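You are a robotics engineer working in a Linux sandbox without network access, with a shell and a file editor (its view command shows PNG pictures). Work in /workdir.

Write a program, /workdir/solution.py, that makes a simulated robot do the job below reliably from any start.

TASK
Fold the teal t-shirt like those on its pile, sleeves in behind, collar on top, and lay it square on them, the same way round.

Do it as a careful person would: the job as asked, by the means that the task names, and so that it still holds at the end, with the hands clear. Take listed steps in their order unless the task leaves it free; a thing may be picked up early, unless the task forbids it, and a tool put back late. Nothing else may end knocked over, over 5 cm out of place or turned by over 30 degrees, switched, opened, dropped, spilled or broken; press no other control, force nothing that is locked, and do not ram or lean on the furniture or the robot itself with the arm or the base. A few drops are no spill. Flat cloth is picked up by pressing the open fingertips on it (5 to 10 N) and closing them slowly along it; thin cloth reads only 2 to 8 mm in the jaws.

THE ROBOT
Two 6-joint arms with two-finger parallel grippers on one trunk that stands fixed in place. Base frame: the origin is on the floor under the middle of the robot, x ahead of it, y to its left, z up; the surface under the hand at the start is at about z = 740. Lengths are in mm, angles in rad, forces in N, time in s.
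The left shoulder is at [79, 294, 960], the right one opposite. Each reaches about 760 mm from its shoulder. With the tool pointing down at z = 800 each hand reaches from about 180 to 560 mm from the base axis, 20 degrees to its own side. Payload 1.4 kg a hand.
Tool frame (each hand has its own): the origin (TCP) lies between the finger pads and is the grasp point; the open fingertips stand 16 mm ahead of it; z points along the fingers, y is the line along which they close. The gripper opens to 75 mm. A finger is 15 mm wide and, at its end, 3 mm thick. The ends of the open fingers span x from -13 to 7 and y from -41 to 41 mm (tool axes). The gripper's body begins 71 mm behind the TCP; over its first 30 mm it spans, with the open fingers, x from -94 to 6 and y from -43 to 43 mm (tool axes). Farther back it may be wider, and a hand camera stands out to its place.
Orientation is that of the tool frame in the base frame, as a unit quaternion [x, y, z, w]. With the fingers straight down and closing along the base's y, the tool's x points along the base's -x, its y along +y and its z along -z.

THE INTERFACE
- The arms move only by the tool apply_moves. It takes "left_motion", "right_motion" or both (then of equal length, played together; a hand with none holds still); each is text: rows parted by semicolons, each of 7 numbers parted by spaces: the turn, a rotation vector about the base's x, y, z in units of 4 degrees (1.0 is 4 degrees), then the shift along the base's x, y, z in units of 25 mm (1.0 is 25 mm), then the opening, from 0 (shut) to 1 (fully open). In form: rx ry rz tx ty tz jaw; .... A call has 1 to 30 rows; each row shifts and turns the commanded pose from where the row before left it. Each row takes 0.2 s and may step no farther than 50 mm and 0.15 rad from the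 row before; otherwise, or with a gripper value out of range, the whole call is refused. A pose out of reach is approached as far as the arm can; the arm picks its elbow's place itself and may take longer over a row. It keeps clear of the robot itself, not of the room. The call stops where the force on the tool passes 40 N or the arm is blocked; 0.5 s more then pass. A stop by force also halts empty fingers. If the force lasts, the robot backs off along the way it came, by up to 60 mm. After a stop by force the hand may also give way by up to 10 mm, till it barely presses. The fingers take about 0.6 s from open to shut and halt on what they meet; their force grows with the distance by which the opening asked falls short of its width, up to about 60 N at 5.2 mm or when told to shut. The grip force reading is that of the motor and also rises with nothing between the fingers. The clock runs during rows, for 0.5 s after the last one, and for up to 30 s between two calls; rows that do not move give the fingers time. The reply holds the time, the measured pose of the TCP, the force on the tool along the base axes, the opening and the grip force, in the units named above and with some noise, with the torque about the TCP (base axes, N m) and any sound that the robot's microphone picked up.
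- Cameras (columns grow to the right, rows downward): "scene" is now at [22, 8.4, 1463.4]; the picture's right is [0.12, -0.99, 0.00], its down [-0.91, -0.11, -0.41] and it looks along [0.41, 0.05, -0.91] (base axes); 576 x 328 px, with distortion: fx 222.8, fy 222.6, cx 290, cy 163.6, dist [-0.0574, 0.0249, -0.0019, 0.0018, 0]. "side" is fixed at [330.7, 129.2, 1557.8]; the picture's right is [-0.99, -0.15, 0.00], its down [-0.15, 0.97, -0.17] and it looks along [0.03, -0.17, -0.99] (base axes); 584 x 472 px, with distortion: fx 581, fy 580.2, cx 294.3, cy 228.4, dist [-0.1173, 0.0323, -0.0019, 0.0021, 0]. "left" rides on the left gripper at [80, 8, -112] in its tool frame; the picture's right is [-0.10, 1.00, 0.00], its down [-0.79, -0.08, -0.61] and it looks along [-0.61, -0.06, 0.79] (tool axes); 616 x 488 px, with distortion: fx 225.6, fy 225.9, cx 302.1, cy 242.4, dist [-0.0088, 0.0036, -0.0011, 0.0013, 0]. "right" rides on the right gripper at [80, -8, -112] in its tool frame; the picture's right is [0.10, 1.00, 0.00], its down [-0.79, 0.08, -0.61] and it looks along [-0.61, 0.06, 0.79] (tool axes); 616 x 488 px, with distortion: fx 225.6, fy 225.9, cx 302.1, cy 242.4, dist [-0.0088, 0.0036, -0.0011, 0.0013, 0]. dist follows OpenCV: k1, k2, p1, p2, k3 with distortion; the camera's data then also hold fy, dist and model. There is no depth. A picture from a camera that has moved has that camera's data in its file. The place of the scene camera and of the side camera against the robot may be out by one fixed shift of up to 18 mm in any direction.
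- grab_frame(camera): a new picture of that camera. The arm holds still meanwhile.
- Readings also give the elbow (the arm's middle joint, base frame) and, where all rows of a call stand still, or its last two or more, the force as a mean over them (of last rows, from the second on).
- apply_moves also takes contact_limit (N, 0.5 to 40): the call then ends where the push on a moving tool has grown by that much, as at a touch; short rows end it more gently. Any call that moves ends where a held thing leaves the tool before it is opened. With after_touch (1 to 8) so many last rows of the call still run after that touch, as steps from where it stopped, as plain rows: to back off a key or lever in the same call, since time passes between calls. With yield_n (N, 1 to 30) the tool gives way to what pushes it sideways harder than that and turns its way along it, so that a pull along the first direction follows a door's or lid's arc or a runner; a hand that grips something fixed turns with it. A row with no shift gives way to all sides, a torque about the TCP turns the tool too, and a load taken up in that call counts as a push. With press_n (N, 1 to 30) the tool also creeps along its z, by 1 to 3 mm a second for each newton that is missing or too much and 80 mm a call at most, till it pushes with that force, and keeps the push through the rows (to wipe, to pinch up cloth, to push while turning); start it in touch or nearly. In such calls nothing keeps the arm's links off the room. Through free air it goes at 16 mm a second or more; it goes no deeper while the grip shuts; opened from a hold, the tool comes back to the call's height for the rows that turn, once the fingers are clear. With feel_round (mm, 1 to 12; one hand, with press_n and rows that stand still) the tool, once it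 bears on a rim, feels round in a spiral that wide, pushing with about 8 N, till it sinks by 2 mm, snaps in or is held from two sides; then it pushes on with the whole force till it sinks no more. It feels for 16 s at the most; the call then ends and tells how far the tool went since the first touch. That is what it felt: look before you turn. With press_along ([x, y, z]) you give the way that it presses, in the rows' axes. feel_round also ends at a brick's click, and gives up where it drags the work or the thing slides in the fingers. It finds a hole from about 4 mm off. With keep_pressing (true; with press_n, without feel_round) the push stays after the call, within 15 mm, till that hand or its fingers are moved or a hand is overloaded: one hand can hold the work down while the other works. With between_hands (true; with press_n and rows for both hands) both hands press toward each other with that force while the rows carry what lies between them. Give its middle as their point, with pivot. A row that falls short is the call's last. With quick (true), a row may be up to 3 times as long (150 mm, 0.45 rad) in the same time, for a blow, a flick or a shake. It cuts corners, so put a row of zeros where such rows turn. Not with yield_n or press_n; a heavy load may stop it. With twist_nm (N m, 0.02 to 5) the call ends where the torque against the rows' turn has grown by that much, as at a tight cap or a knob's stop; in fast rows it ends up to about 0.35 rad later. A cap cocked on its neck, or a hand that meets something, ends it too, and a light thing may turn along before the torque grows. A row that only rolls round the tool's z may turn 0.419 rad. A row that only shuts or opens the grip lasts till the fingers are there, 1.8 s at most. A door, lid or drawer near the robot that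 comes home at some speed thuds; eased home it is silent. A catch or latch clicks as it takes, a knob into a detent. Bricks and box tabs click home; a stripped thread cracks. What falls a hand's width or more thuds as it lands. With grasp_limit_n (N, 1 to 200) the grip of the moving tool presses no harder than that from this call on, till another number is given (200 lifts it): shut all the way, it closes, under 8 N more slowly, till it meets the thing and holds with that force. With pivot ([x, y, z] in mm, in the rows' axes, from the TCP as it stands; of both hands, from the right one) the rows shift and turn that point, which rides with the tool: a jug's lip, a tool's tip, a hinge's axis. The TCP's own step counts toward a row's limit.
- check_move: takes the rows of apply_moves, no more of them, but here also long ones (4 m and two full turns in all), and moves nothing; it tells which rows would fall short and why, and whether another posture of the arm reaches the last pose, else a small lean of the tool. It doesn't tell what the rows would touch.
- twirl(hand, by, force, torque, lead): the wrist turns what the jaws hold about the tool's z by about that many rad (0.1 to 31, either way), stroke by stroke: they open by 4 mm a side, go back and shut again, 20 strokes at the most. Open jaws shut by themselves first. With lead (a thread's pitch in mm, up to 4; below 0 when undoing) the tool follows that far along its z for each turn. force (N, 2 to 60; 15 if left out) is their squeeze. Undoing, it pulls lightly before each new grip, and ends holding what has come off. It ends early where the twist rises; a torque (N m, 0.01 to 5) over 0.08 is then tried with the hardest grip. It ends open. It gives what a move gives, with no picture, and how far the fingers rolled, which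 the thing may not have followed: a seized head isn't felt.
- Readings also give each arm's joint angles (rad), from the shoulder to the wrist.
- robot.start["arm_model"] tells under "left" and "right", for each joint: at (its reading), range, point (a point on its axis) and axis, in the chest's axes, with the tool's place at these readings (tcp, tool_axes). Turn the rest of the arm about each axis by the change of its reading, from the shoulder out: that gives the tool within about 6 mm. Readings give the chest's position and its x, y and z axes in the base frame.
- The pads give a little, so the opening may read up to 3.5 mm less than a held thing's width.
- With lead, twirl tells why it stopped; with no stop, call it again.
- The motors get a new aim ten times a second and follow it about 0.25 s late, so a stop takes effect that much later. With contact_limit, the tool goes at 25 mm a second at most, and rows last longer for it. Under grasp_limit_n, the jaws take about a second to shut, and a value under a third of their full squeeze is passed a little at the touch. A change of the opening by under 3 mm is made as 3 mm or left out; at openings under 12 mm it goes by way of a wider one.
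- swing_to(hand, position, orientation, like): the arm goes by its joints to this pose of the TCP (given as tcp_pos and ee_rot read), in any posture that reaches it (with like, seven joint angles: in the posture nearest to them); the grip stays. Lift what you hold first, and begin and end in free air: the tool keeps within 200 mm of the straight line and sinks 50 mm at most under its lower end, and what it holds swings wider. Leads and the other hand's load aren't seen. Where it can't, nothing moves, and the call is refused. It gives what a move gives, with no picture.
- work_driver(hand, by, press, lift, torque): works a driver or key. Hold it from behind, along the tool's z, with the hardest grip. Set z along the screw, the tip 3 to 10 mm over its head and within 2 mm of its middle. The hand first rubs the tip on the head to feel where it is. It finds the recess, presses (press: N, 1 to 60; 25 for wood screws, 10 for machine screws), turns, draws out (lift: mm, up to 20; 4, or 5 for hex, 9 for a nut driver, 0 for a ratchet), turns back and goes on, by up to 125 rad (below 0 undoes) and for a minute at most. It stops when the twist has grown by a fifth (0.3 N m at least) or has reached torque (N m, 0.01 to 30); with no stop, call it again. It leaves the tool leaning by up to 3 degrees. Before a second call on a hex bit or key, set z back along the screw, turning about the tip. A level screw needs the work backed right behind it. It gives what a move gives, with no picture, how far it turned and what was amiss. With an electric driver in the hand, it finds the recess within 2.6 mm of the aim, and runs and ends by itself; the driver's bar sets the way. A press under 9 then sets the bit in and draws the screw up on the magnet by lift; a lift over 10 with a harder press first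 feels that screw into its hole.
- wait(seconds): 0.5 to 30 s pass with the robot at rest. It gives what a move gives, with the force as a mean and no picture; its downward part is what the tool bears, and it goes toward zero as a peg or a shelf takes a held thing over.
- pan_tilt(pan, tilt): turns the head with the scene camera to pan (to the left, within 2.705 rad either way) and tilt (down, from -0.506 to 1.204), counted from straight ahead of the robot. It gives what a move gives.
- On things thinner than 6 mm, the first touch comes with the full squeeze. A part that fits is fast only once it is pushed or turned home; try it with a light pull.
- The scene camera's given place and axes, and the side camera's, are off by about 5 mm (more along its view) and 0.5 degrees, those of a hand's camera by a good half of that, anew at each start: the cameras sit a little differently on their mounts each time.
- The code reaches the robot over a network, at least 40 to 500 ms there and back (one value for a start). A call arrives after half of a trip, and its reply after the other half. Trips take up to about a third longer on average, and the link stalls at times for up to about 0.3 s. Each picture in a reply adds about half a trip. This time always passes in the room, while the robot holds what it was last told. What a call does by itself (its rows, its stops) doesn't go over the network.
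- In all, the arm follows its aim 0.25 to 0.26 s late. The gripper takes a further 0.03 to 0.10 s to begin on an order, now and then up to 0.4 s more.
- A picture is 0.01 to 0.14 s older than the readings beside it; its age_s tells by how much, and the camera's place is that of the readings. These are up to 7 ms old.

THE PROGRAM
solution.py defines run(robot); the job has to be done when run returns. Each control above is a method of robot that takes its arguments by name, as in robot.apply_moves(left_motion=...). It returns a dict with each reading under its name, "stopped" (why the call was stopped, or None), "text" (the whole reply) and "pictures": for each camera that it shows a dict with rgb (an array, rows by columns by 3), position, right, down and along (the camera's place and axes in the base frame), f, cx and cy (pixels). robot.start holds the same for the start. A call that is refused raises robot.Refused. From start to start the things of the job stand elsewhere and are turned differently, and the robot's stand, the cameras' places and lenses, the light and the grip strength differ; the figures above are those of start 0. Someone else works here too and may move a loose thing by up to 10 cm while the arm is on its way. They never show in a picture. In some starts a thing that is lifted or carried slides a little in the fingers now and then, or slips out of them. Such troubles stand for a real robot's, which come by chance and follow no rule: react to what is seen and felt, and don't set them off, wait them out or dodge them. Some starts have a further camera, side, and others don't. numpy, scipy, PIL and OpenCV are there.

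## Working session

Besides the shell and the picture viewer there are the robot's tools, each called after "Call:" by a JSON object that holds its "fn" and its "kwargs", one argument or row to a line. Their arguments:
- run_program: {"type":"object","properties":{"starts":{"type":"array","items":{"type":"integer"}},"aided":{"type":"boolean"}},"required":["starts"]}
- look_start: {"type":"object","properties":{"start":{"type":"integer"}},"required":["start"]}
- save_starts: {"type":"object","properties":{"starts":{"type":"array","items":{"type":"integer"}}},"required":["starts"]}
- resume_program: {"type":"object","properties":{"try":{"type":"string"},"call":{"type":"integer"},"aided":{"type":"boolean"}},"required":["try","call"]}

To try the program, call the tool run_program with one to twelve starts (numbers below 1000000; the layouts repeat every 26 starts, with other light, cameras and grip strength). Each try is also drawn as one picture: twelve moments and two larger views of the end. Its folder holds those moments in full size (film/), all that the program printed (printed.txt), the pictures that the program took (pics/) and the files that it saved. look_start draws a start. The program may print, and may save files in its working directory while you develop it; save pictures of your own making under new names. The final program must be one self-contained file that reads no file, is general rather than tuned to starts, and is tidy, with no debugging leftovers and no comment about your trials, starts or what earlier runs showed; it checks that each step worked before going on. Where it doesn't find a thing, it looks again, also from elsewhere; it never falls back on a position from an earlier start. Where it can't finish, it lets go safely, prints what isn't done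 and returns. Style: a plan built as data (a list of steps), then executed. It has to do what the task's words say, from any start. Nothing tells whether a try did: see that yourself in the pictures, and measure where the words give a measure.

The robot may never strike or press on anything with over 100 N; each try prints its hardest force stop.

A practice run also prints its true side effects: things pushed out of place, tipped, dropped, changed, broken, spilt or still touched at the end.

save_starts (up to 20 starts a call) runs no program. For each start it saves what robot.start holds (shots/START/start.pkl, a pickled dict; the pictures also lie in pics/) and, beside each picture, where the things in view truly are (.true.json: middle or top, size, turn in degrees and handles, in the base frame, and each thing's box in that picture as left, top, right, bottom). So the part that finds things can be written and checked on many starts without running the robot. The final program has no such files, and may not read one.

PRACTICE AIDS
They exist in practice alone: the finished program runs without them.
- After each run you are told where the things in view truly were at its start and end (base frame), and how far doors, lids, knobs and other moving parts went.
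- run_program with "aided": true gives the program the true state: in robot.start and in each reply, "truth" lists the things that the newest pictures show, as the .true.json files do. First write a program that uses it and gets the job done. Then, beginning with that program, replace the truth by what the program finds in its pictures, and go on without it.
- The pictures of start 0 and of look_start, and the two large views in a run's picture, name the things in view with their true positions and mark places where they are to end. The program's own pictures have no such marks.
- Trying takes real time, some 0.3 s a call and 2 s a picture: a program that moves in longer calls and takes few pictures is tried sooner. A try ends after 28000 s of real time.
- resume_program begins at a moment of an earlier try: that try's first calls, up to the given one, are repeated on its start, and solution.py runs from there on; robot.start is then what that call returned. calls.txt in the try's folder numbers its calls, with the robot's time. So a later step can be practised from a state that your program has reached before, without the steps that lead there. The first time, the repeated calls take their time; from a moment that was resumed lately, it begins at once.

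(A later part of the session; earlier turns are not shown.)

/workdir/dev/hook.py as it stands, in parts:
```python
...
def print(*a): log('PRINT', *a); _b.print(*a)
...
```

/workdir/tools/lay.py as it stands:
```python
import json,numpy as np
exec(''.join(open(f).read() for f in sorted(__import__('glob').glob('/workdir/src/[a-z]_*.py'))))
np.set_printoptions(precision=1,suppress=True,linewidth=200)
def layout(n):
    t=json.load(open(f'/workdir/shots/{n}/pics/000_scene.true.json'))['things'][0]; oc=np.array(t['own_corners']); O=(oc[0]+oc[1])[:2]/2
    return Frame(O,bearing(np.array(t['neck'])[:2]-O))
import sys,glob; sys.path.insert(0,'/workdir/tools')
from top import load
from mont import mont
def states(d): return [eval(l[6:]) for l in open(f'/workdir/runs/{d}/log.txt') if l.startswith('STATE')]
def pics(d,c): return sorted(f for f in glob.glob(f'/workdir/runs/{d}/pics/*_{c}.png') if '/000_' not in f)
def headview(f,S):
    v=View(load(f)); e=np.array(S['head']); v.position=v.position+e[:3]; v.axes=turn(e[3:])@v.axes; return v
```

```bash
cd /workdir && cat src/c_rig.py src/e_carry.py src/b_arm.py; cat dev/hook.py
```

```text
# ---------------------------------------------------------------- moving the hands

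class Rig:
    """Moves the hands between true poses. A waypoint is (fingertips, tool axes, opening in mm)."""

    def __init__(self, robot):
        self.robot, self.reply = robot, robot.start
        self.model = {h: np.zeros(14) for h in HANDS}      # joint errors (8) and the camera's seat (6)
        self.aim = {h: self.reading(h) for h in HANDS}
        self.opening = {h: float(self.reply[h + "_gripper_width"]) for h in HANDS}

    def reading(self, hand):
        axes = Rot.from_quat(self.reply[hand + "_ee_rot"]).as_matrix()
        return vec(*self.reply[hand + "_tcp_pos"]) + axes @ TCP_TO_TIP, axes

    def to_true(self, hand, tip, axes):
        q = inverse(hand, tip, axes)[0]
        return forward(hand, q + joint_error(q, self.model[hand]))[:2]

    def to_read(self, hand, tip, axes):
        q = inverse(hand, tip, axes)[0]
        return forward(hand, q - joint_error(q - joint_error(q, self.model[hand]), self.model[hand]))[:2]

    def pose(self, hand):
        """The true pose that the hand was last sent to."""
        return self.to_true(hand, *self.aim[hand])

    def measured(self, hand):
        return self.to_true(hand, *self.reading(hand))

    def holds(self, hand, least=0.6):
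        """Whether the shut jaws have cloth of some thickness between them."""
        return self.opening[hand] == 0 and self.reply[hand + "_gripper_width"] > least

    def squeezes(self, hand):
        return self.reply[hand + "_grasp_force"] > 2.5

    def push(self, hand):
        return self.reply[hand + "_ft_force"][2]

    def resync(self, hands):
        for hand in hands:
            self.aim[hand] = self.reading(hand)

    def play(self, rows, **options):
        """Sends rows of (fingertips, axes, opening) as the motors read them. False if the arm fell short."""
        count = len(next(iter(rows.values())))
        for first in range(0, count, 30):
            motions = {}
            for hand, poses in rows.items():
                lines = []
                for tip, axes, opening in poses[first:first + 30]:
                    old_tip, old_axes = self.aim[hand]
                    spin = Rot.from_matrix(axes @ old_axes.T).as_rotvec(degrees=True) / 4
                    shift = (tip - old_tip - (axes - old_axes) @ TCP_TO_TIP) / 25
                    lines.append(" ".join(f"{x:.4f}" for x in (*spin, *shift, min(1, opening / JAW_MAX))))
                    self.aim[hand], self.opening[hand] = (tip, axes), opening
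                motions[hand + "_motion"] = "; ".join(lines)
            self.reply = self.robot.apply_moves(**motions, **options)
            short = [h for h in rows if h + " hand out of reach" in self.reply["text"]]
            if self.reply["stopped"] or short:
                self.resync(rows if self.reply["stopped"] else short)
                return False
        return True

    def move(self, ways, step=40.0, hold=0, **options):
        """Takes the hands together through their waypoints, straight from each to the next."""
        rows = {h: [] for h in ways}
        last = {h: self.aim[h] for h in ways}
        for k in range(max(map(len, ways.values()))):
            goal = {h: way[min(k, len(way) - 1)] for h, way in ways.items()}
            read = {h: self.to_read(h, *goal[h][:2]) for h in ways}
            count = int(np.ceil(max(1, *(max(np.linalg.norm(read[h][0] - last[h][0]) / step,
                                             angle_between(read[h][1], last[h][1]) / 8) for h in ways))))
            for h in ways:
                spin = Rot.from_matrix(read[h][1] @ last[h][1].T).as_rotvec(degrees=True)
                rows[h] += [(last[h][0] + f * (read[h][0] - last[h][0]), turn(f * spin) @ last[h][1], goal[h][2])
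                            for f in np.arange(1, count + 1) / count]
            last = read
        return self.play({h: r + r[-1:] * hold for h, r in rows.items()}, **options)

    def swing_way(self, hand, goal):
        """Waypoints to a goal by an even turn of all joints, raised where that would come too low."""
        start = inverse(hand, *self.pose(hand))[0]
        end = inverse(hand, *goal[:2])[0]
        ends = [forward(hand, q)[0] for q in (start, end)]
        lowest = min(ends[0][2], ends[1][2], TABLE + 110) - 5
        fine = np.linspace(0, 1, 41)
        for raised in np.arange(0, 0.6, 0.1):
            poses = [forward(hand, start + f * (end - start) - vec(0, raised * np.sin(np.pi * f), 0, 0, 0, 0))[:2]
                     for f in fine]
            if all(tip[2] > lowest and slack(hand, tip, axes) > -14 for tip, axes in poses[4:-4:2]):
                break
        else:
            poses = [forward(hand, start + f * (end - start))[:2] for f in fine]
        rows = np.cumsum([0] + [max(np.linalg.norm(b[0] - a[0]) / 42, angle_between(a[1], b[1]) / 7.3)
                                for a, b in zip(poses, poses[1:])])
        count = max(1, int(np.ceil(rows[-1])))
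        joints = np.array([inverse(hand, *p)[0] for p in poses])
        return [(*forward(hand, vec(*(np.interp(r, rows, column) for column in joints.T)))[:2], goal[2])
                for r in np.arange(1, count + 1) / count * rows[-1]]

    def swing(self, goals, hold=0):
        """Takes the hands through free air to their goals, and makes sure that they have arrived."""
        for _ in range(3):
            self.move({h: self.swing_way(h, goal) for h, goal in goals.items()}, step=46, hold=hold)
            goals = {h: goal for h, goal in goals.items() if not self.is_at(h, goal)}
            if not goals:
                return
        raise Trouble("the %s hand cannot get to its place" % next(iter(goals)))

    def is_at(self, hand, goal):
        tip, axes = self.measured(hand)
        return np.linalg.norm(tip - goal[0]) < 12 and angle_between(axes, goal[1]) < 4

    def progress(self, hand, way):
        """The number of the waypoint to which the hand is nearest."""
        tip = self.measured(hand)[0]
        return int(np.argmin([np.linalg.norm(waypoint[0] - tip) for waypoint in way]))

    def park(self, hands=HANDS):
        """Moves the hands to the sides, where they hide nothing from the head's camera."""
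        goals = {}
        for hand in hands:
            outward = 35 if hand == "left" else -72
            goals[hand] = (at(ARM_BASE[hand][:2] + 270 * heading(outward), 950), hand_pose(outward), 40)
        self.swing(goals)

    def picture(self, camera):
        return self.robot.grab_frame(camera=camera)["pictures"][camera]



# ---------------------------------------------------------------- pinching and carrying

class Grip:
    """A pinch: one finger stays on `spot` while the other closes on it from the bearing `outward`."""

    def __init__(self, spot, outward, axes, opening, z=TABLE):
        self.spot, self.outward, self.axes, self.opening, self.z = spot, heading(outward), axes, opening, z

    def waypoint(self, height):
        return at(self.spot + self.outward * self.opening / 2, self.z + heel(self.axes) + height), self.axes, self.opening

    def deeper(self, by):
        outward = bearing(self.outward)
        return Grip(self.spot - by * self.outward, outward, dipped(self.axes, outward, by / 5), self.opening, self.z)


def dipped(axes, outward, degrees):
    """Tool axes with the outer finger lowered, so that it doesn't ride over the cloth's edge."""
    return turn(degrees * at(heading(outward + 90), 0)) @ axes


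def heel(axes):
    """How far the corners of leaning fingertips stand below their middle."""
    return max(13 * axes[2, 0], -7 * axes[2, 0])


def room(hand, tips, axes):
    return min(slack(hand, tip, axes) for tip in tips)


def room_along(ways):
    return min(slack(hand, *waypoint[:2]) for hand, way in ways.items() for waypoint in way)


def best_of(choices, room_of):
    """The first choice that leaves room, or else the least cramped one."""
    best = (-np.inf, None)
    for choice in choices:
        space = room_of(choice)
        if space >= 0:
            return choice
        if space > best[0]:
            best = (space, choice)
    return best[1]


def fitting(hand, tips, choices):
    """The first of some tool axes with which the hand gets to all the places."""
    return best_of(choices, lambda axes: room(hand, tips, axes))


def nearest_first(values, wish):
    return sorted(values, key=lambda value: abs(value - wish))


def pinch_axes(hand, tips, yaw, outward, dip, lean=0):
    """Tool axes that lean only about the line between the fingertips, as near to `lean` as can be."""
    return fitting(hand, tips, (dipped(hand_pose(yaw, t, yaw), outward, dip) for t in nearest_first(range(-40, 52, 2), lean)))


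LEANS = np.array([hand_pose(0, t, d) @ FINGERS_DOWN.T for t in range(0, 60, 5) for d in range(0, 360, 15) if t or not d])


def free_axes(hand, tips, yaw, wish):
    """Tool axes of a given yaw, leaning any way, as near to the wish as can be."""
    choices = LEANS @ hand_pose(yaw)
    return fitting(hand, tips, choices[np.argsort(-np.sum(choices * wish, (1, 2)))])


def rolled_axes(hand, tips, axes, line, wish=0):
    """Tool axes turned about a level line, as near to the wished angle as can be. That doesn't twist a held edge."""
    return fitting(hand, tips, (turn(-t * at(line, 0)) @ axes for t in nearest_first(range(-40, 64, 2), wish)))


def arc(start, end, count, height=0.5):
    """Waypoints with shut jaws along half an ellipse, `height` times as high as half its span."""
    (a, axes), (b, last_axes) = start, end
    spin = Rot.from_matrix(last_axes @ axes.T).as_rotvec(degrees=True)
    way = []
    for f in np.arange(1, count + 1) / count:
        tip = a + (b - a) * (1 - np.cos(np.pi * f)) / 2
        tip[2] = a[2] + (b[2] - a[2]) * min(1, f * 2.6) + height * np.linalg.norm((b - a)[:2]) / 2 * np.sin(np.pi * f)
        way.append((tip, turn(f * spin) @ axes, 0))
    return way


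def glide(start, end, f):
    """The frame a part f of the way from one frame to another, by an even turn about one point."""
    swing = wrap(end.yaw - start.yaw)
    chord = f * np.sinc(f * swing / 360) / np.sinc(swing / 360) * (end.origin - start.origin)
    return Frame(Frame(start.origin, (f - 1) * swing / 2).xy(*chord), start.yaw + f * swing)


def apart(a, b):
    """How far the middles of two folded shirts lie apart, and by how many degrees they differ."""
    return np.linalg.norm(middle(a) - middle(b)), abs(wrap(a.yaw - b.yaw))


def clearance(outline, frame, pile):
    return BOX.distance(pile.to_local(frame.to_world(outline.points[::10]))).min()

# ---------------------------------------------------------------- the arm

ARM_BASE = {"left": vec(60, 300, 960), "right": vec(60, -300, 960)}
SHOULDER, UPPER_ARM, FOREARM, WRIST, ELBOW_BEND = 20.0, 264.0, 252.3, 74.0, 1.811
WRIST_TO_TIP = vec(43.6, 0, 182.5)      # in tool axes; poses below are those of the fingertips
TCP_TO_TIP, TIP_TO_CAMERA = vec(0, 0, 16), vec(80, 0, -128)
JOINT_LIMITS = np.array([(-2.5, 2.5), (-1.5, 2.05), (0.25, 3.05), (-1.53, 1.53), (-1.5, 1.5), (-2.06, 2.06)])
PLATE = (vec(-100, -430, 840), vec(162, 430, 895))      # the robot's own mounting plate
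# Balls that cover the hand, in tool axes from the fingertips: body, fingers, camera.
HAND_BALLS = np.array([(-44, 0, -141, 36), (-44, 25, -104, 34), (-44, -25, -104, 34), (-25, 0, -61, 28),
                       (85, 0, -136, 22), (35, 0, -156, 12)], float)
FINGERS_DOWN = np.diag([-1.0, 1.0, -1.0])


def hand_pose(yaw, lean=0.0, toward=0.0):
    """Tool axes: fingers down, closing across `yaw`, then pointed by `lean` degrees to the bearing `toward`."""
    return turn(lean * at(heading(toward - 90), 0)) @ turn(yaw * UP) @ FINGERS_DOWN


def forward(hand, q):
    """Fingertip position, tool axes and the places of shoulder, elbow, wrist and hand root."""
    out, across = vec(np.cos(q[0]), np.sin(q[0]), 0), vec(-np.sin(q[0]), np.cos(q[0]), 0)
    rise, pitch = ELBOW_BEND - q[1] - q[2], np.pi - q[1] - q[2] - q[3]
    down, ahead = np.sin(pitch) * out - np.cos(pitch) * UP, np.cos(pitch) * out + np.sin(pitch) * UP
    shoulder = ARM_BASE[hand] + SHOULDER * out
    elbow = shoulder + UPPER_ARM * (np.sin(q[1]) * out + np.cos(q[1]) * UP)
    wrist = elbow + FOREARM * (np.cos(rise) * out + np.sin(rise) * UP)
    root = wrist + WRIST * down
    z = np.cos(q[4]) * down + np.sin(q[4]) * across
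    beside = np.cos(q[4]) * across - np.sin(q[4]) * down
    axes = np.array([np.sin(q[5]) * beside - np.cos(q[5]) * ahead, np.cos(q[5]) * beside + np.sin(q[5]) * ahead, z]).T
    return root + axes @ WRIST_TO_TIP, axes, (shoulder, elbow, wrist, root, root + 50 * ahead)


def inverse(hand, tip, axes):
    """Joint angles for a pose, and by how many mm the arm could stretch farther."""
    root = tip - axes @ WRIST_TO_TIP - ARM_BASE[hand]
    swing = np.arctan2(root[1], root[0])
    out, across = vec(np.cos(swing), np.sin(swing), 0), vec(-np.sin(swing), np.cos(swing), 0)
    pitch = np.arctan2(axes[:, 2] @ out, -axes[2, 2])
    ahead = np.cos(pitch) * out + np.sin(pitch) * UP
    r, z = root @ out - WRIST * np.sin(pitch) - SHOULDER, root[2] + WRIST * np.cos(pitch)
    spare = UPPER_ARM + FOREARM - np.hypot(r, z)
    span = UPPER_ARM + FOREARM - max(spare, 0.01)
    lift = np.arctan2(z, r) + np.arccos(np.clip((UPPER_ARM**2 + span**2 - FOREARM**2) / (2 * UPPER_ARM * span), -1, 1))
    rise = np.arctan2(z - UPPER_ARM * np.sin(lift), r - UPPER_ARM * np.cos(lift))
    shoulder = np.pi / 2 - lift
    elbow = ELBOW_BEND - rise - shoulder
    return vec(swing, shoulder, elbow, np.pi - pitch - shoulder - elbow,
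               np.arcsin(np.clip(axes[:, 2] @ across, -1, 1)),
               np.arctan2(axes[:, 1] @ ahead, -axes[:, 0] @ ahead)), spare


def joint_error(q, model):
    """True minus read joint angles: a zero offset each, and the shoulder's and elbow's sag."""
    elbow_load = np.cos(ELBOW_BEND - q[1] - q[2]) + 0.35 * np.sin(q[1] + q[2] + q[3])
    return np.radians(model[:6] + vec(0, model[6] * (1.4 * np.sin(q[1]) + elbow_load), model[7] * elbow_load, 0, 0, 0))


def balls(hand, q):
    """Rows of x, y, z, radius that cover the arm beyond its shoulder."""
    tip, axes, (shoulder, elbow, wrist, root, motor) = forward(hand, q)
    arm = [(*(shoulder + (elbow - shoulder) * f), 45) for f in (0.5, 0.75)] + [(*elbow, 58)]
    arm += [(*(elbow + (wrist - elbow) * f), 42) for f in (0.25, 0.5, 0.75, 1)] + [(*root, 40), (*motor, 42)]
    return np.vstack([arm, np.c_[tip + HAND_BALLS[:, :3] @ axes.T, HAND_BALLS[:, 3]]])


def gap_between(a, b):
    return float(np.min(np.linalg.norm(a[:, None, :3] - b[None, :, :3], axis=2) - a[:, None, 3] - b[None, :, 3]))


def slack(hand, tip, axes, floor=TABLE):
    """The room, in mm, that a pose leaves to the arm's limits, the plate and the floor, beyond a safe margin."""
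    q, spare = inverse(hand, tip, axes)
    body = balls(hand, q)
    outside = np.maximum(np.maximum(PLATE[0] - body[:, :3], body[:, :3] - PLATE[1]), 0)
    return min(spare - 16,
               200 * np.min(np.minimum(q - JOINT_LIMITS[:, 0], JOINT_LIMITS[:, 1] - q)) - 24,
               np.min(np.linalg.norm(outside, axis=1) - body[:, 3]) - 18,
               np.min(body[:, 2] - body[:, 3]) - floor - 8)



# ================= DEV ONLY
import time as _time, builtins as _b
np.set_printoptions(precision=1, suppress=True, linewidth=250)
_LOG = open('log.txt', 'w')
def log(*a): _b.print(*a, file=_LOG, flush=True)
def print(*a): log('PRINT', *a); _b.print(*a)
class Spy:
    def __init__(s, robot, n0=0): s.r = robot; s.start = robot.start; s.Refused = robot.Refused; s.n = n0; s.truth = robot.start.get('truth'); s.job = None
    def __getattr__(s, name):
        f = getattr(s.r, name)
        def call(**k):
            import sys
            fr = sys._getframe(1); who = []
            while fr and len(who) < 5:
                if fr.f_code.co_name not in ('play', 'move', 'picture', '<dictcomp>', '<listcomp>'): who.append(fr.f_code.co_name)
                fr = fr.f_back
            L = f(**k); s.n += 1; s.truth = L.get('truth', s.truth)
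            o = f"[{s.n}] {'<'.join(who[:2])} {k.get('camera', '')}"
            if 't' in L:
                o += f" t={L['t']:.0f}"
                for h in HANDS:
                    if h + '_motion' in k:
                        rig = s.job.rig; R = Rot.from_quat(L[h + '_ee_rot']).as_matrix(); p = np.array(L[h + '_tcp_pos']) + R @ TCP_TO_TIP
                        o += f" |{h[0]}{k[h + '_motion'].count(';') + 1} {rig.to_true(h, p, R)[0].round()} e{(p - rig.aim[h][0]).round()} F{np.round(L[h + '_ft_force'])} w{L[h + '_gripper_width']} g{L[h + '_grasp_force']:.0f}".replace('. ', ' ').replace('.]', ']')
                        ae = angle_between(R, rig.aim[h][1])
                        if ae > 3: o += f" A{ae:.0f} q{np.round(L[h + '_joint angles'], 2).tolist()} want{inverse(h, *rig.aim[h])[0].round(2).tolist()}"
                if L.get('stopped'): o += ' STOP ' + str(L['stopped'])
                for l in L['text'].split('\n'):
                    if not l.startswith(('stops so', 't:', 'left_', 'right_', 'left joints', 'right joints', 'chest', 'head pan')) and l.strip() and not L.get('stopped'): o += '\n     >> ' + l[:200]
            log(o)
            return L
        return call
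FR=('shirt','packet','pile','base','home')
def say(job):
    sp = job.rig.robot
    log('   est', '; '.join(f"{k} {(getattr(job,k).origin if k in ('shirt','packet') else middle(getattr(job,k))).round()} {getattr(job,k).yaw:.0f}" for k in FR if getattr(job,k,None)))
    for t in sp.truth or []:
        if t['name'] == 'teal t-shirt': log('   truth', {k: t[k] for k in ('own_corners', 'neck', 'top_z') if k in t})
        elif t['name'].startswith('folded'): log('   truth pile', t['centre'], t['yaw']+90)
def dump(job):
    log('STATE', repr(dict(model={h: job.rig.model[h].round(3).tolist() for h in HANDS}, head=job.head_error.round(3).tolist(),
        **{k:getattr(job,k) and [*getattr(job,k).origin.round(1).tolist(), round(float(getattr(job,k).yaw), 2)] for k in FR}, halves={h:job.halves[h] is SHIRT_HALF for h in HANDS}, n=job.rig.robot.n, laid=job.laid,
        aim={h: (job.rig.aim[h][0].round(3).tolist(), Rot.from_matrix(job.rig.aim[h][1]).as_quat().round(6).tolist()) for h in HANDS})))
def restore(job, S):
    job.rig.model = {h: np.array(S['model'][h]) for h in HANDS}; job.head_error = np.array(S['head']); job.halves={h:SHIRT_HALF if f else STRIP_HALF for h,f in S['halves'].items()}
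    for k in FR: setattr(job,k,S[k] and Frame(S[k][:2],S[k][2]))
    job.rig.aim = {h: (np.array(S['aim'][h][0]), Rot.from_quat(S['aim'][h][1]).as_matrix()) for h in HANDS}; job.rig.robot.n = S['n']; job.calibrated = True; job.head_pose = HEAD_POSES[0]; job.laid = S.get('laid', False)
def side(job):
    job.rig.picture('scene'); _T=job.rig.robot.r.wait(seconds=0.5); job.rig.robot.n+=1; job.rig.robot.truth=_T.get('truth',job.rig.robot.truth)
    try: job.rig.picture('side')
    except Exception as e: pass
def dev_run(robot, plan, S=None):
    t0 = _time.time(); sp = Spy(robot); job = sp.job = Job(sp)
    if S: restore(job, S)
    say(job)
    for step in plan:
        log('==', step.name); c = _time.process_time()
        def done(job, *a, f=step.is_done):
            r = f(job, *a); log('   done?', r); say(job); return r
        try: ok = carry_out(job, step._replace(is_done=done))
        except Exception as e:
            import traceback; log(traceback.format_exc()); _b.print('BUG', step.name, repr(e)[:100]); break
        dump(job); side(job); say(job); log('   cpu %.1f' % (_time.process_time() - c))
        if not ok: log('FAILED'); _b.print('FAILED', step.name); break
    log('wall', _time.time() - t0)
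    return job
def run(robot): dev_run(robot, PLAN)
def top_pic(job, name):
    job.top_outline(); v=job.top_view
    P=grid(job.pile,np.arange(275,-45,-1.),np.arange(140,-140,-1.))
    im=cv2.remap(v.rgb[:,:,::-1].astype(np.uint8), *np.moveaxis(v.pixels(np.dstack([P,np.full(P.shape[:2],PILE_TOP+10)])).astype(np.float32),-1,0), cv2.INTER_CUBIC)
    cv2.imwrite(name+'.png',im)
    import pickle; pickle.dump(dict(rgb=v.rgb.astype(np.uint8),position=v.position,right=v.axes[:,0],down=v.axes[:,1],along=v.axes[:,2],f=v.lens[0,0],fy=v.lens[1,1],cx=v.lens[0,2],cy=v.lens[1,2],dist=v.dist,pile=[*job.pile.origin,job.pile.yaw]),open(name+'.pkl','wb'))
def _lay(job, f=Job.lay_on_pile):
    f(job); top_pic(job,'top1')
PLAN=[s._replace(act=_lay) if s.act is Job.lay_on_pile else s for s in PLAN]
```

```bash
cd /workdir && cat tools/dry.py; cat tools/tops.py tools/half.sh tools/pinches.py | head -80; cat tools/fin.py | head -40
```

```text
"""kinematic dry run with ideal vision: least slack and arm gap per step"""
exec(open('/workdir/tools/lay.py').read())
exec(open('/workdir/dev/fake.py').read().split("if __name__")[0])
import os
PILES={0:(560,-400,-35),13:(530,-531,3),18:(435,-585,12),20:(585,-436,-29)}
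def true_pile(n):
    if n in PILES: return around(vec(*PILES[n][:2]),PILES[n][2])
    T=[t for c in ('scene','side') if os.path.exists(f'/workdir/shots/{n}/pics/000_{c}.true.json') for t in json.load(open(f'/workdir/shots/{n}/pics/000_{c}.true.json'))['things'] if t['name'].startswith('folded')]
    return around(vec(*T[0]['centre'][:2]),T[0]['yaw']+90)
def one(n):
    R=Fake(n); job=Job(R); rig=job.rig; rig.park(); job.shirt=layout(n); job.pile=job.base=true_pile(n)
    for k in ('head_view','hand_view','look','track','check_unmoved'): setattr(job,k,lambda *a:None)
    job.strip_middle=lambda *a:0; job.overhang=lambda h,l:np.array([[340,SIDE[h]*261.]])
    play=rig.play; rec=[]; note=[]
    def spy(rows,**o):
        cur=dict(rig.aim)
        for i in range(len(next(iter(rows.values())))):
            for h in rows: cur[h]=rows[h][i][:2]
            rec.append((min(slack(h,*cur[h]) for h in rows),gap_between(*[balls(h,inverse(h,*cur[h])[0]) for h in HANDS])))
        return play(rows,**o)
    rig.play=spy; o=f'{n:2d}'
    pp=job.push_pile
    def push(p):
        pp(p); p=p[0]; w=min(push_waypoint(p,f)[2] for f in (0,.5,1)); part=1 if w>45 else min(1,90/abs(p.length))
        job.pile=job.base=e=pushed(p,part); note.append('(%d %d %d w%d)'%(*middle(e),e.yaw,w))
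    job.push_pile=push
    for k,st in enumerate(PLAN[1:],1):
        rec.clear(); note.clear()
        try:
            if k in (1,6,8):
                for _ in range(8):
                    if st.is_done(job): break
                    st.act(job)
            else: st.act(job,*st.arguments)
        except Trouble as e: o+=" TR"
        if k==3: job.shirt=Frame(job.shirt.origin+(18,10),3)
        if k==4: job.packet=Frame(job.shirt.xy(223,0),3)
        if k==5: job.packet=Frame(job.packet.origin+(22,8),job.packet.yaw-5)
        m=np.min(rec,0) if rec else (99,99); o+=f' |{m[0]:.0f} {m[1]:.0f} '+''.join(note)
    return o
if __name__=='__main__':
    from multiprocessing import Pool
    for o in Pool().imap(one,list(map(int,sys.argv[1:] or range(26)))): print(o)
# tops.py NNN [name] [cols] [scale]: the hand camera's pictures from above the pile
import sys,glob,cv2,numpy as np,os
name=sys.argv[2] if len(sys.argv)>2 else 'top1'; n=int(sys.argv[3]) if len(sys.argv)>3 else 6; k=float(sys.argv[4]) if len(sys.argv)>4 else .75
R=[]
for N in sys.argv[1].split(','):
  for d in sorted(glob.glob(f'/workdir/runs/{N}_start*'),key=lambda d:int(d.split('start')[1])):
    for nm in name.split(','):
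        if not os.path.exists(f'{d}/{nm}.png'): continue
        im=cv2.imread(f'{d}/{nm}.png'); cv2.rectangle(im,(46,46),(234,275),(0,0,255),1); cv2.putText(im,d.split('start')[1],(2,18),0,.7,(0,255,255),2); R.append(im)
R+=[0*R[0]]*(-len(R)%n); im=np.vstack([np.hstack(R[i:i+n]) for i in range(0,len(R),n)])
cv2.imwrite('/workdir/view/a.png',cv2.resize(im,None,fx=k,fy=k,interpolation=cv2.INTER_AREA))
#!/bin/bash
# half.sh NNN starts : strips and packets
cd /workdir; python3 tools/zoom.py $1 $2 '[3]' && cp view/a.png /tmp/a1.png && python3 tools/zoom.py $1 $2 '[4]' && python3 -c "
import cv2,numpy as np
a=cv2.imread('/tmp/a1.png');b=cv2.imread('view/a.png');im=np.vstack([a,b]);k=${3:-.7};cv2.imwrite('view/a.png',cv2.resize(im,None,fx=k,fy=k,interpolation=cv2.INTER_AREA))"
# pinches.py NNN : jaw widths after every pinch, by step
import re,glob,sys
for N in sys.argv[1:]:
  for d in sorted(glob.glob(f'/workdir/runs/{N}_*'),key=lambda d:int(d.split('start')[1])):
    o=d.split('start')[1]+':'; L=open(d+'/log.txt').read().split('\n')
    for i,l in enumerate(L):
        if l.startswith('== '): o+=' |'
        if l.startswith('   done? False'): o+='.'
        if l.startswith('PRINT'): o+='!'
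        if ' STOP ' in l: o+='S'
        if re.match(r'\[\d+\] pinch',l) and re.search(r'\|[lr]8 ',l):
            o+=' '+'/'.join(m[1]+m[2] for m in re.finditer(r'\|([lr])8 .*? w([\d.]+) g(\d+)',l))
    print(o[o.index(':')*0:].replace(': |.',':'))
# fin.py RUN... : the packet after the lay (side camera if any, else head) and at the end (head), in the pile's frame
exec(open('/workdir/tools/steps.py').read().split("if __name__")[0])
from res import rect
rows=[[],[]]
for d in sys.argv[1:]:
    St=states(d); names=[l[3:] for l in open(f'/workdir/runs/{d}/log.txt') if l.startswith('== ')]
    j=[i for i,n in enumerate(names) if n.startswith('lay') and i<len(St)]
    for r,k in enumerate((j[0],len(St)-1) if j else (None,None)):
        if k is None: rows[r].append(np.zeros((300,260,3),np.uint8)); continue
        S=St[k]; c='side' if r==0 and pics(d,'side') else 'scene'
        f=[f for i,w,f in shots(d,c) if i==k and w.startswith('side<')][0]
        im=rect(cam(f,S),np.array(S['pile'][:2]),S['pile'][2],793,(268,-32),(130,-130)); cv2.putText(im,d.split('start')[1],(2,14),0,.5,(0,255,255)); rows[r].append(im)
if os.environ.get('ONE'):
    R=rows[0]; n=int(os.environ['ONE']); R+=[0*R[0]]*(-len(R)%n); rows=[R[i:i+n] for i in range(0,len(R),n)]
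im=np.vstack([np.hstack(r) for r in rows]); k=float(os.environ.get('K',1)); cv2.imwrite('/workdir/view/a.png',cv2.resize(im,None,fx=k,fy=k,interpolation=cv2.INTER_AREA))
```

```bash
cd /workdir && cat tools/hem.py tools/corn.py tools/brief.sh; cat dev/x14.py; ls runs/040_start7; head -c 1500 runs/040_start7/printed.txt
```

```text
# hem.py NNN : hem corners' v relative to the neck: strip, halved, turned, laid (pile's left first)
import sys,subprocess,glob,re
for d in sorted(glob.glob(f'/workdir/runs/{sys.argv[1]}_start*'),key=lambda d:int(d.split('start')[1])):
    o=subprocess.run(['python3','/workdir/tools/corn.py',d.split('/')[-1]],capture_output=True,text=True).stdout.split('\n'); s='%3s'%d.split('start')[1]
    for k in ('fold the ri','fold the he','turn the fo','lay the shi'):
        for l in o:
            if l.strip().startswith(k):
                P=[[float(x) for x in re.findall(r'-?\d+',m)] for m in re.findall(r'\((.*?)\)',l)]; g=1 if k[0]=='l' else -1
                s+=' | %4.0f%5.0f c%4.0f%4.0f'%tuple(g*(P[i][1]-P[4][1]) for i in range(4))
                if k[0]=='l': s+=' neck %.0f %.0f'%(P[4][0],P[4][1])
    print(s)
# corn.py RUN... : true own corners after each step, in the frame of the thing worked on
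import sys,numpy as np
for d in sys.argv[1:]:
    L=open(f'/workdir/runs/{d}/log.txt').read().split('\n'); name=None; S=None; print(d)
    for i,l in enumerate(L):
        if l.startswith('== '): name=l[3:14]
        if l.startswith('STATE'):
            S=eval(l[6:]); T=[x for x in L[i:i+9] if x.startswith('   truth {')]
            if not T: continue
            T=eval(T[0][9:]); F=S['pile'] if S['laid'] else S['packet'] or S['shirt']
            P=[x for x in L[i:i+9] if x.startswith('   truth pile')]
            a=np.radians(F[2]); O=np.array(F[:2])
            if S['laid'] and P:
                c=eval(P[0][14:P[0].index(']')+1]); a=np.radians(float(P[0].split()[-1])); O=np.array(c[:2])-114.5*np.array([np.cos(a),np.sin(a)])
            R=np.array([[np.cos(a),np.sin(a)],[-np.sin(a),np.cos(a)]])
            f=lambda p:'(%4.0f%5.0f%3.0f)'%(*(R@(np.array(p[:2])-O)),p[2]-740)
            print('  %-11s'%name,*[f(p) for p in T['own_corners']],'neck',f(T['neck']),'top',T['top_z']-740)
#!/bin/bash
# brief.sh RUN [from step] : one line per check, plus stops and prints
awk -v k=${2:-0} '/^== /{i++} i>k' /workdir/runs/$1/log.txt | awk '
/^== /{print; last=""} /done\?/{d=$2; getline; sub(/^ +est /,""); gsub(/\. +/," "); gsub(/\.\]/,"]"); gsub(/\[ +/,"["); if(i>0||1){sub(/shirt [^;]*; packet/,"packet"); sub(/; home.*/,"")} printf "  %s %s", d, $0; pend=1; next}
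/truth pile/{if(pend) printf " T%s%s %d", $3,$4,$6; next} /truth \{/{next} {if(pend){print ""; pend=0}}
/STOP|PRINT|FAILED|>>|Error/{print "  " substr($0,1,150)}' | sed 's/\.0,/,/g'
def run(robot):
    global SLEEVE_REST, ARCH
    v={274.5:1,210.0:1,208.2:1,285.1:2,210.2:2,214.0:2,268.9:3,224.3:3,262.0:3}.get(robot.start['pictures']['scene']['f'],0)
    if v==1: SLEEVE_REST=(366,-52)
    if v==2: ARCH=0.25
    if v==3: ARCH=0.85
    log('variant',v); dev_run(robot,PLAN[:8])
calls.txt
film
film.png
log.txt
pics
printed.txt
solution.py
top1.pkl
top1.png
```

```bash
cd /workdir && python3 tools/hem.py 042; python3 tools/pinches.py 042; python3 tools/hem.py 040; python3 tools/pinches.py 040
```

```text
  3 |   84  -83 c  66 -58 |   62  -86 c  66 -59 |   59  -94 c  64 -61 |   72  -56 c  60 -54 neck 220 7
  7 |   87  -71 c  70 -55 |   59 -104 c  65 -61 |   54 -100 c  71 -56 |   42 -120 c  50 -75 neck 230 50
 10 |   70 -111 c  43 -75 |   54 -107 c  46 -75 |   48 -111 c  49 -72 |   83 -104 c  55 -60 neck 233 -0
 29 |   53  -83 c  49 -70 |   26  -69 c  50 -67 |   26  -70 c  54 -66 |   47  -48 c  58 -59 neck 206 -14
 33 |   81  -49 c  38 -54 |   46 -110 c  39 -54 |   39 -123 c  39 -52 |   37 -155 c  24 -70 neck 216 48
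 36 |   30  -91 c  50 -64 |   16  -82 c  49 -66 |   19  -80 c  59 -57 |   36  -26 c  66 -49 neck 218 -17
 55 |   77 -109 c  52 -70 |   57 -107 c  52 -71 |   55 -112 c  55 -68 |   75 -122 c  54 -58 neck 216 9
 59 |  101  -84 c  70 -49 |   62  -91 c  62 -57 |   51  -94 c  57 -64 |   60 -112 c  52 -65 neck 217 35
 62 |   91  -91 c  24 -50 |   61  -95 c  23 -51 |   58 -108 c  27 -48 |   64  -91 c  36 -41 neck 224 -9
 81 |   59  -47 c  73 -57 |   36  -81 c  69 -65 |   35  -81 c  68 -66 |   43  -74 c  68 -66 neck 223 8
 85 |   41  -38 c  82 -52 |   12  -77 c  75 -57 |   15  -75 c  79 -57 |   28  -84 c  69 -62 neck 240 33
 88 |   49  -38 c  76 -61 |   25  -70 c  72 -68 |   27  -74 c  75 -67 |   60  -73 c  84 -54 neck 222 -22
3: |. l2.6/r3.4 |. l2.6 |. r3.6 |. l5.3/r6.0 |. l6.2 |. |. l7.7/r6.2
7: |. l2.9/r2.2. l0.0/r2.5 l1.8 |. l2.2. l1.8 |. r1.4 |. l2.5/r4.3 |. l6.5 |.. |. l7.6/r6.5
10: |. l2.9/r2.2 |. l1.3 |. r1.8 |. l3.5/r4.0 |. l6.2 |... |. l7.0/r6.7
29: |. l2.2/r2.2 |. l1.2 |. r1.6 |. l3.4/r3.4 |. l7.1 |. |. l5.9/r7.1
33: |. l4.2/r4.2 |. l2.4. l2.6 |. r1.5 |. l0.0/r4.9 l0.0 l1.5 |. l0.0 l1.9 |.. |. l7.7/r4.8
36: |. l2.4/r2.4 |. l1.4 |. r2.2 |. l3.8/r3.8 |. l7.6 |... |. l3.0/r7.3 l5.9
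55: |. l2.1/r2.1 |. l1.7 |. r1.7 |. l2.1/r4.4 |. l5.5 |. |. l6.8/r6.8
59: |. l2.3/r2.0. l2.0/r2.7 |. l2.0 |. r1.2 |. l3.1/r4.7 |. l4.3 |.... |. l6.6/r6.6
62: |. l2.9/r2.9 |. l2.4 |. r1.4 |. l4.6/r3.4 |. l6.5 |... |. l6.5/r6.7
81: |. l3.0/r2.9 |. l2.1. l1.7 |. r1.9. r1.7 |. l2.1/r2.9 |. l6.3 |. |. l6.8/r6.8
85: |. l2.7/r2.1. l1.3/r1.9 |. l1.7. l2.7 |. r1.3. r1.5S!. r0.0 r2.1 |. l1.9/r1.7 |. l3.4 |.. |. l8.2/r5.2
88: |. l1.8/r2.5 |. l1.8. l1.1 |. r0.7 r1.8. r2.2 |. l4.7/r1.8 |. l3.2 |... |. l6.5/r6.8
  0 |   70  -79 c  66 -54 |   58  -68 c  65 -56 |   58  -67 c  66 -57 |   62  -62 c  64 -59 neck 205 -2
  2 |   64  -49 c  32 -58 |   57  -55 c  37 -54 |   53  -53 c  41 -51 |   42  -53 c  37 -56 neck 219 9
  3 |   89  -69 c  74 -47 |   76  -57 c  72 -50 |   73  -60 c  77 -45 |  109  -45 c  78 -41 neck 223 -9
  4 |   58  -80 c  52 -56 |   62  -73 c  55 -55 |   63  -75 c  56 -54 |   83  -25 c  64 -42 neck 217 -18
  5 |   69  -20 c  38 -64 |   45  -20 c  38 -66 |   39  -28 c  38 -68 |   46  -18 c  44 -64 neck 211 0
  6 |   77  -60 c  33 -65 |   51  -41 c  30 -71 |   47  -44 c  30 -73 |   41  -59 c  20 -82 neck 216 30
  7 |   87  -68 c  52 -56 |   74  -62 c  54 -54 |   69  -62 c  58 -53 |  105  -59 c  58 -47 neck 231 4
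  8 |   76  -84 c  35 -58 |   66  -68 c  35 -59 |   66  -74 c  40 -55 |   78  -51 c  52 -42 neck 227 -14
 10 |   75 -107 c  25 -58 |   65  -86 c  26 -59 |   54  -96 c  25 -60 |   87  -89 c  36 -50 neck 208 5
 13 |  -87 -162 c-150 -68 |  -92 -156 c-142 -59
 18 |   84  -89 c  39 -67 |   75  -81 c  47 -62 |   56 -102 c  41 -69 |   71  -50 c  55 -48 neck 233 -6
 20 |   81  -75 c  29 -59 |   65  -74 c  29 -65 |   63  -74 c  32 -63 |   77  -58 c  39 -58 neck 216 -9
0: | |. l2.5 |. r1.1 |. l3.6/r3.9 |. l7.3 |.... |. l7.3/r0.0 r8.4 |...
2: |. l1.9/r4.3 |. l1.3. l2.9 |. r1.3 |. l0.0/r4.8 l0.0 l1.9 |. l6.6 |.. |. l7.8/r7.6 |.
3: |. l2.6/r2.6 |. l2.9 |. r3.6 |. l3.1/r2.9 |. l6.7 |. |. l7.2/r7.0 |.
4: |. l2.0/r2.0 |. l1.6 |. r1.6 |. l4.7/r5.1 |. l6.6 |. |. l5.9/r7.0 |.
5: |. l3.3/r3.0 |. l2.4. l0.0 l6.0 |. r2.7 |. l1.2/r3.6 |. l7.2 |. |. l1.8/r8.4 |.
6: |. l1.9/r2.0 |. l1.2. l0.0 l5.4 |. r2.4 |. l3.2/r4.1 |. l7.7 |. |. l7.3/r7.8 |.
7: |. l3.2/r2.2. l1.4/r1.8 |. l1.4 |. r1.4 |. l4.0/r2.5 |. l6.8 |.. |. l6.8/r6.5 |..
8: | |. l2.1 |. r2.1 |. l4.9/r3.9 |. l6.8 |. |. l2.3/r7.8 |.
10: |. l1.9/r2.9 |. l1.3 |. r1.4 |. l3.2/r3.4 |. l6.2 |... |. l6.9/r7.5 |..
13: |. l0.0/r2.9 l1.6! |. l0.7S! |. r1.6. r2.9 |. l3.1/r2.5 |.!. l0.0 l23.2!
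18: |. l3.2/r4.0 |. l1.6 |. r2.0 |. l5.6/r3.6 |. l1.2 |.. |. l1.6/r8.4 |.!.!.!.!.!.!.
20: |. l2.2/r2.2 |. l1.8 |. r1.8 |. l5.0/r4.3 |. l3.1 |..... |. l6.3/r7.4 |.S...
```

```bash
cd /workdir && cat tools/zoom.py; python3 tools/zoom.py 042 33,7,81,85,88,29,36,55 '[2,3]' ; python3 -c "
import cv2;print(cv2.imread('/workdir/view/a.png').shape)"
```

```text
# zoom.py NNN starts steps : close top views after steps, in the frame of the thing worked on (side camera if there is one)
exec(open('/workdir/tools/steps.py').read().split("if __name__")[0])
from res import rect
rows=[]
for k in eval(sys.argv[3]):
    row=[]
    for s in sys.argv[2].split(','):
        d=f'{sys.argv[1]}_start{s}'; St=states(d); k0=int(os.environ.get('K0',0)); j=k-k0
        if j>=len(St): row.append(np.zeros((330,280,3),np.uint8)); continue
        S=St[j]; z=795 if k>=7 else 752; F=S['pile'] if k>=7 else S['packet'] if k>=4 else S['shirt']
        c='side' if k<8 and pics(d,'side') and not os.environ.get('HEAD') else 'scene'
        f=[f for i,w,f in shots(d,c) if i==j and w.startswith('side<')][0]
        im=rect(cam(f,S),np.array(F[:2]),F[2],z,(280,-50) if k>=4 else (490,-30),(140,-140),box=k>=4); cv2.putText(im,f'{s}:{k}',(2,14),0,.5,(0,255,255)); row.append(im)
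    rows.append(np.hstack(row))
cv2.imwrite('/workdir/view/a.png',np.vstack(rows))
(1040, 2240, 3)
```

```bash
cd /workdir && python3 -c "
import cv2;a=cv2.imread('view/a.png');cv2.imwrite('view/a.png',cv2.resize(a,None,fx=.65,fy=.65,interpolation=cv2.INTER_AREA))"
```

```text
(no output)
```

View /workdir/view/a.png

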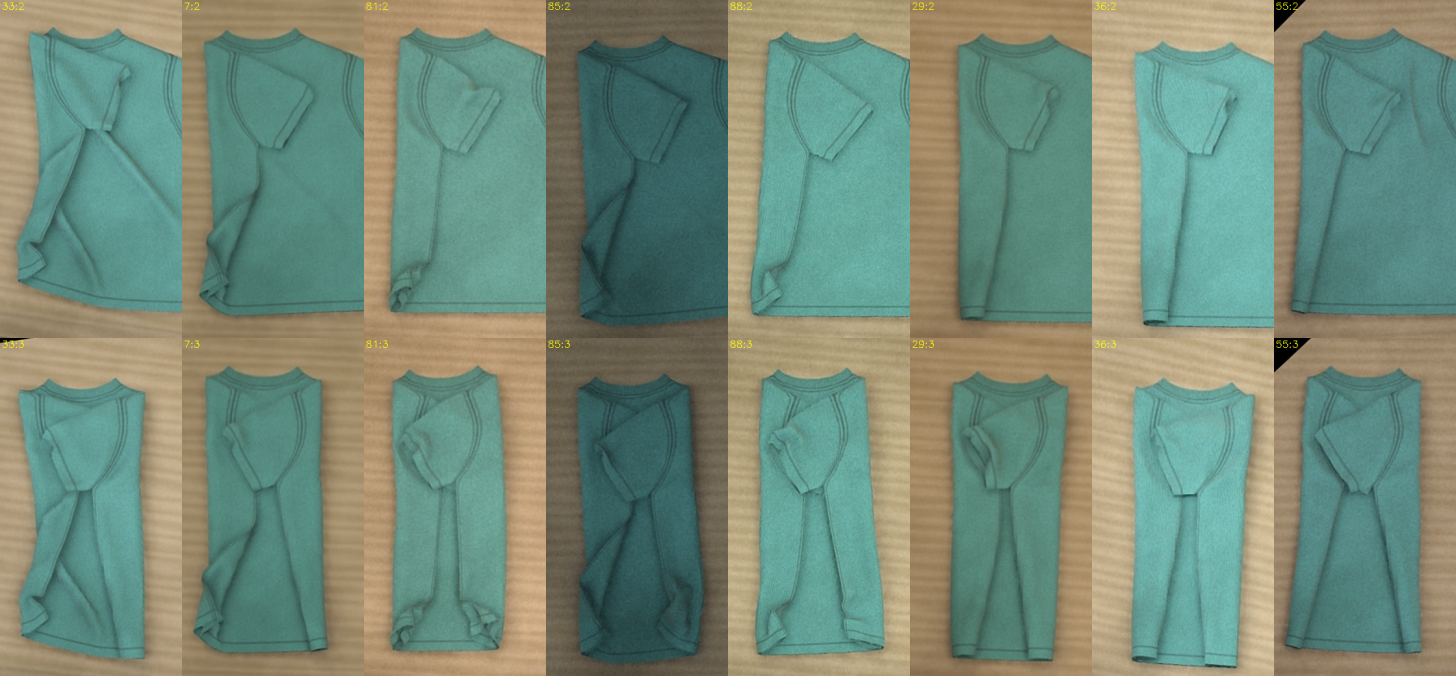

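```bash
cd /workdir && tools/sec.sh 040_start13 2 190 | head -30; cat tools/sec.sh; sed -n 1,30p tools/steps.py
```

```text
== fold the left side in
 done? False
 est shirt [264. -15.] -5; pile [ 512. -545.] 2; base [ 526. -545.] -1
 truth {[[360, -251, 742], [263, 54, 753], [590, 211, 742], [573, -285, 741]], 'neck': [680, -40, 742], 'top_z': 774}
 truth pile [518, -539, 771] 5
 truth pile [530, -531, 750] 3
[51] swing t=93 |l12 [614 214 830] e[-0 -1 -2] F[-0 0 -0] w36 g0
[53] hand_view left
[54] pinch t=96 |l2 [607 213 774] e[-1 1 -1] F[-1 0 -0] w36 g0
[55] pinch t=98 |l2 [606 212 755] e[-1 0 3] F[ 2 -1 11] w35.8 g0
[56] pinch t=99 |l4 [606 212 754] e[-1 0 3] F[-1 0 11] w35.8 g0
[57] pinch t=102 |l8 [610 199 754] e[0 5 2] F[-3 2 8] w0.7 g55
[58] carry t=105 |l14 [618 49 823] e[-18 144 84] F[0 0 0] w0 g43 A19 q[0.4, 1.13, 0, 0.78, 0.73, 1.6, 0.4] want[-0.59, 1.44, 0.65, 0.24, 0.06, -0.56] STOP stopped in row 8 (left hand): the h
PRINT fold the left side in: the cloth has slipped from the fingers
[59] let_go t=107 |l1 [618 50 822] e[-1 0 -1] F[ 1 0 -0] w36 g0
[60] let_go t=109 |l7 [617 50 906] e[-0 1 -1] F[-2 0 0] w36 g0
 done? True
 est shirt [266. -40.] 15; pile [ 512. -545.] 2; base [ 526. -545.] -1
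 truth {[[359, -251, 742], [261, 54, 752], [600, 97, 757], [582, -282, 742]], 'neck': [679, -33, 742], 'top_z': 774}
 truth pile [518, -539, 771] 5
 truth pile [530, -531, 750] 3
 est shirt [266. -40.] 15; pile [ 512. -545.] 2; base [ 526. -545.] -1
 truth {[[359, -251, 742], [261, 54, 752], [600, 97, 757], [582, -282, 742]], 'neck': [679, -33, 742], 'top_z': 774}
 truth pile [518, -539, 771] 5
 truth pile [530, -531, 750] 3
#!/bin/bash
# sec.sh RUN stepindex : that step's log, compact
awk -v k=$2 '/^== /{i++} i==k+1' /workdir/runs/$1/log.txt | grep -v -e '^STATE' -e 'swing<park' -e ' scene *$' -e ' side *$' -e 'cpu' | sed -e 's/<[a-z_]*//' -e 's/  */ /g' -e "s/'own_corners': //" -e 's/\.0\b//g' | cut -c1-${3:-200}
# steps.py NNN starts steps [scale]: head picture after each step, as a top view
exec(open('/workdir/tools/lay.py').read())
import os,re; from top import top
def shots(d,cam):
    """[(step index, caller, file)]"""
    F=pics(d,cam); o=[]; k=-1
    for l in open(f'/workdir/runs/{d}/log.txt'):
        if l.startswith('== '): k+=1
        m=re.match(r'\[\d+\] (\S+) '+cam+r'\s*$',l)
        if m: o.append((k,m.group(1),F[len(o)] if len(o)<len(F) else None))
    return o
def cam(f,S):
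    c=load(f)
    if 'scene' in f: e=np.array(S['head']); c['position']=c['position']+e[:3]; c['right'],c['down'],c['along']=(turn(e[3:])@np.array([c['right'],c['down'],c['along']]).T).T
    return c
if __name__=='__main__':
  steps=eval(sys.argv[3]); sc=float(sys.argv[4]) if len(sys.argv)>4 else 5; ims=[];lab=[]
  X=eval(os.environ.get('X','(170,850)'));Y=eval(os.environ.get('Y','(-680,380)'))
  for s in sys.argv[2].split(','):
    d=f'{sys.argv[1]}_start{s}'; S=states(d)[0]; L={k:f for k,w,f in shots(d,'scene') if w.startswith('side<')}
    for k in steps:
        ims.append(top(cam(L[k],S),750,X,Y,sc,grid=False) if L.get(k) else np.zeros((9,9,3),np.uint8)); lab.append(f'{s}:{k}')
  mont(ims,'/workdir/view/a.png',len(steps),None,lab)
```

```bash
cd /workdir && tools/sec.sh 040_start13 1 220 | head -30; X='(200,800)' Y='(-340,340)' python3 tools/steps.py 040 13 '[0,1,2,3]' 2; python3 -c "
import cv2;print(cv2.imread('/workdir/view/a.png').shape)"
```

```text
== draw the shirt within reach
 done? False
 est shirt [328. -92.] 11; pile [ 512. -545.] 1; base [ 526. -545.] -1
 truth {[[347, -257, 742], [273, 67, 742], [592, 228, 743], [704, -264, 743]], 'neck': [734, 1, 742], 'top_z': 748}
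 truth pile [518, -539, 771] 5
 truth pile [530, -531, 750] 3
[28] swing t=48 |l14 [365 76 812] e[-1 0 -1] F[-1 1 1] w46.1 g0 |r14 [ 427 -233 815] e[1 2 2] F[-0 0 -0] w46.1 g0
[30] pinch t=51 |l2 [367 75 776] e[-0 -1 1] F[ 1 -1 -0] w46.1 g0 |r2 [ 427 -233 775] e[1 1 1] F[-0 -0 2] w46.1 g0
[31] pinch t=52 |l3 [367 75 753] e[ 0 -1 1] F[0 1 2] w46.1 g0 |r3 [ 426 -234 753] e[-0 1 1] F[-0 0 1] w46.1 g0
[32] pinch t=54 |l4 [367 75 752] e[-0 -0 -0] F[-1 -1 7] w45.9 g0 |r4 [ 428 -233 746] e[ 2 2 -6] F[-4 -2 17] w45.9 g0
[33] pinch t=57 |l8 [372 58 748] e[-1 4 -4] F[-1 1 6] w0 g40 |r8 [ 429 -213 746] e[ 7 -0 -5] F[-2 -2 10] w2.9 g55
[34] take t=58 |l1 [373 56 764] e[ 1 2 -3] F[-0 0 -1] w0 g40
[35] pinch t=60 |l1 [369 66 773] e[-0 -0 -2] F[ 0 -1 -1] w46.4 g0
[36] pinch t=62 |l3 [369 65 752] e[ 0 -1 1] F[ 0 -0 6] w46.3 g0
[37] pinch t=64 |l4 [369 65 752] e[-0 -1 0] F[-1 -0 7] w46.3 g0
[38] pinch t=66 |l8 [374 47 749] e[-0 3 -3] F[-1 0 7] w1.6 g0
[39] carry t=70 |l13 [322 136 750] e[ 0 -1 -3] F[ 0 0 -0] w0 g42 |r13 [ 325 -137 750] e[ 3 1 -2] F[ 1 -1 1] w2.9 g55
[40] carry t=74 |l14 [374 43 751] e[-0 -1 -3] F[-1 1 -1] w0 g42 |r14 [ 423 -213 748] e[ 1 0 -3] F[-1 1 2] w2.9 g55
PRINT draw the shirt within reach: the cloth has slipped from the fingers
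[41] withdraw t=75 |r1 [ 423 -212 748] e[ 0 1 -3] F[-0 0 1] w2.9 g55
[42] let_go t=76 |l1 [375 47 753] e[ 0 3 -1] F[0 1 5] w35.8 g0 |r1 [ 423 -212 747] e[ 1 1 -3] F[-1 -0 1] w35.6 g0
[43] let_go t=79 |l8 [376 45 835] e[ 1 1 -4] F[-0 1 -1] w36 g0 |r8 [ 422 -213 830] e[-0 -0 -5] F[-0 -0 -1] w35.8 g0
 done? True
 est shirt [263. -16.] -4; pile [ 512. -545.] 2; base [ 526. -545.] -1
 truth {[[360, -251, 742], [263, 54, 753], [590, 211, 742], [573, -285, 741]], 'neck': [680, -40, 742], 'top_z': 774}
 truth pile [518, -539, 771] 5
 truth pile [530, -531, 750] 3
 est shirt [263. -16.] -4; pile [ 512. -545.] 2; base [ 526. -545.] -1
 truth {[[360, -251, 742], [263, 54, 753], [590, 211, 742], [573, -285, 741]], 'neck': [680, -40, 742], 'top_z': 774}
 truth pile [518, -539, 771] 5
(300, 1360, 3)
```

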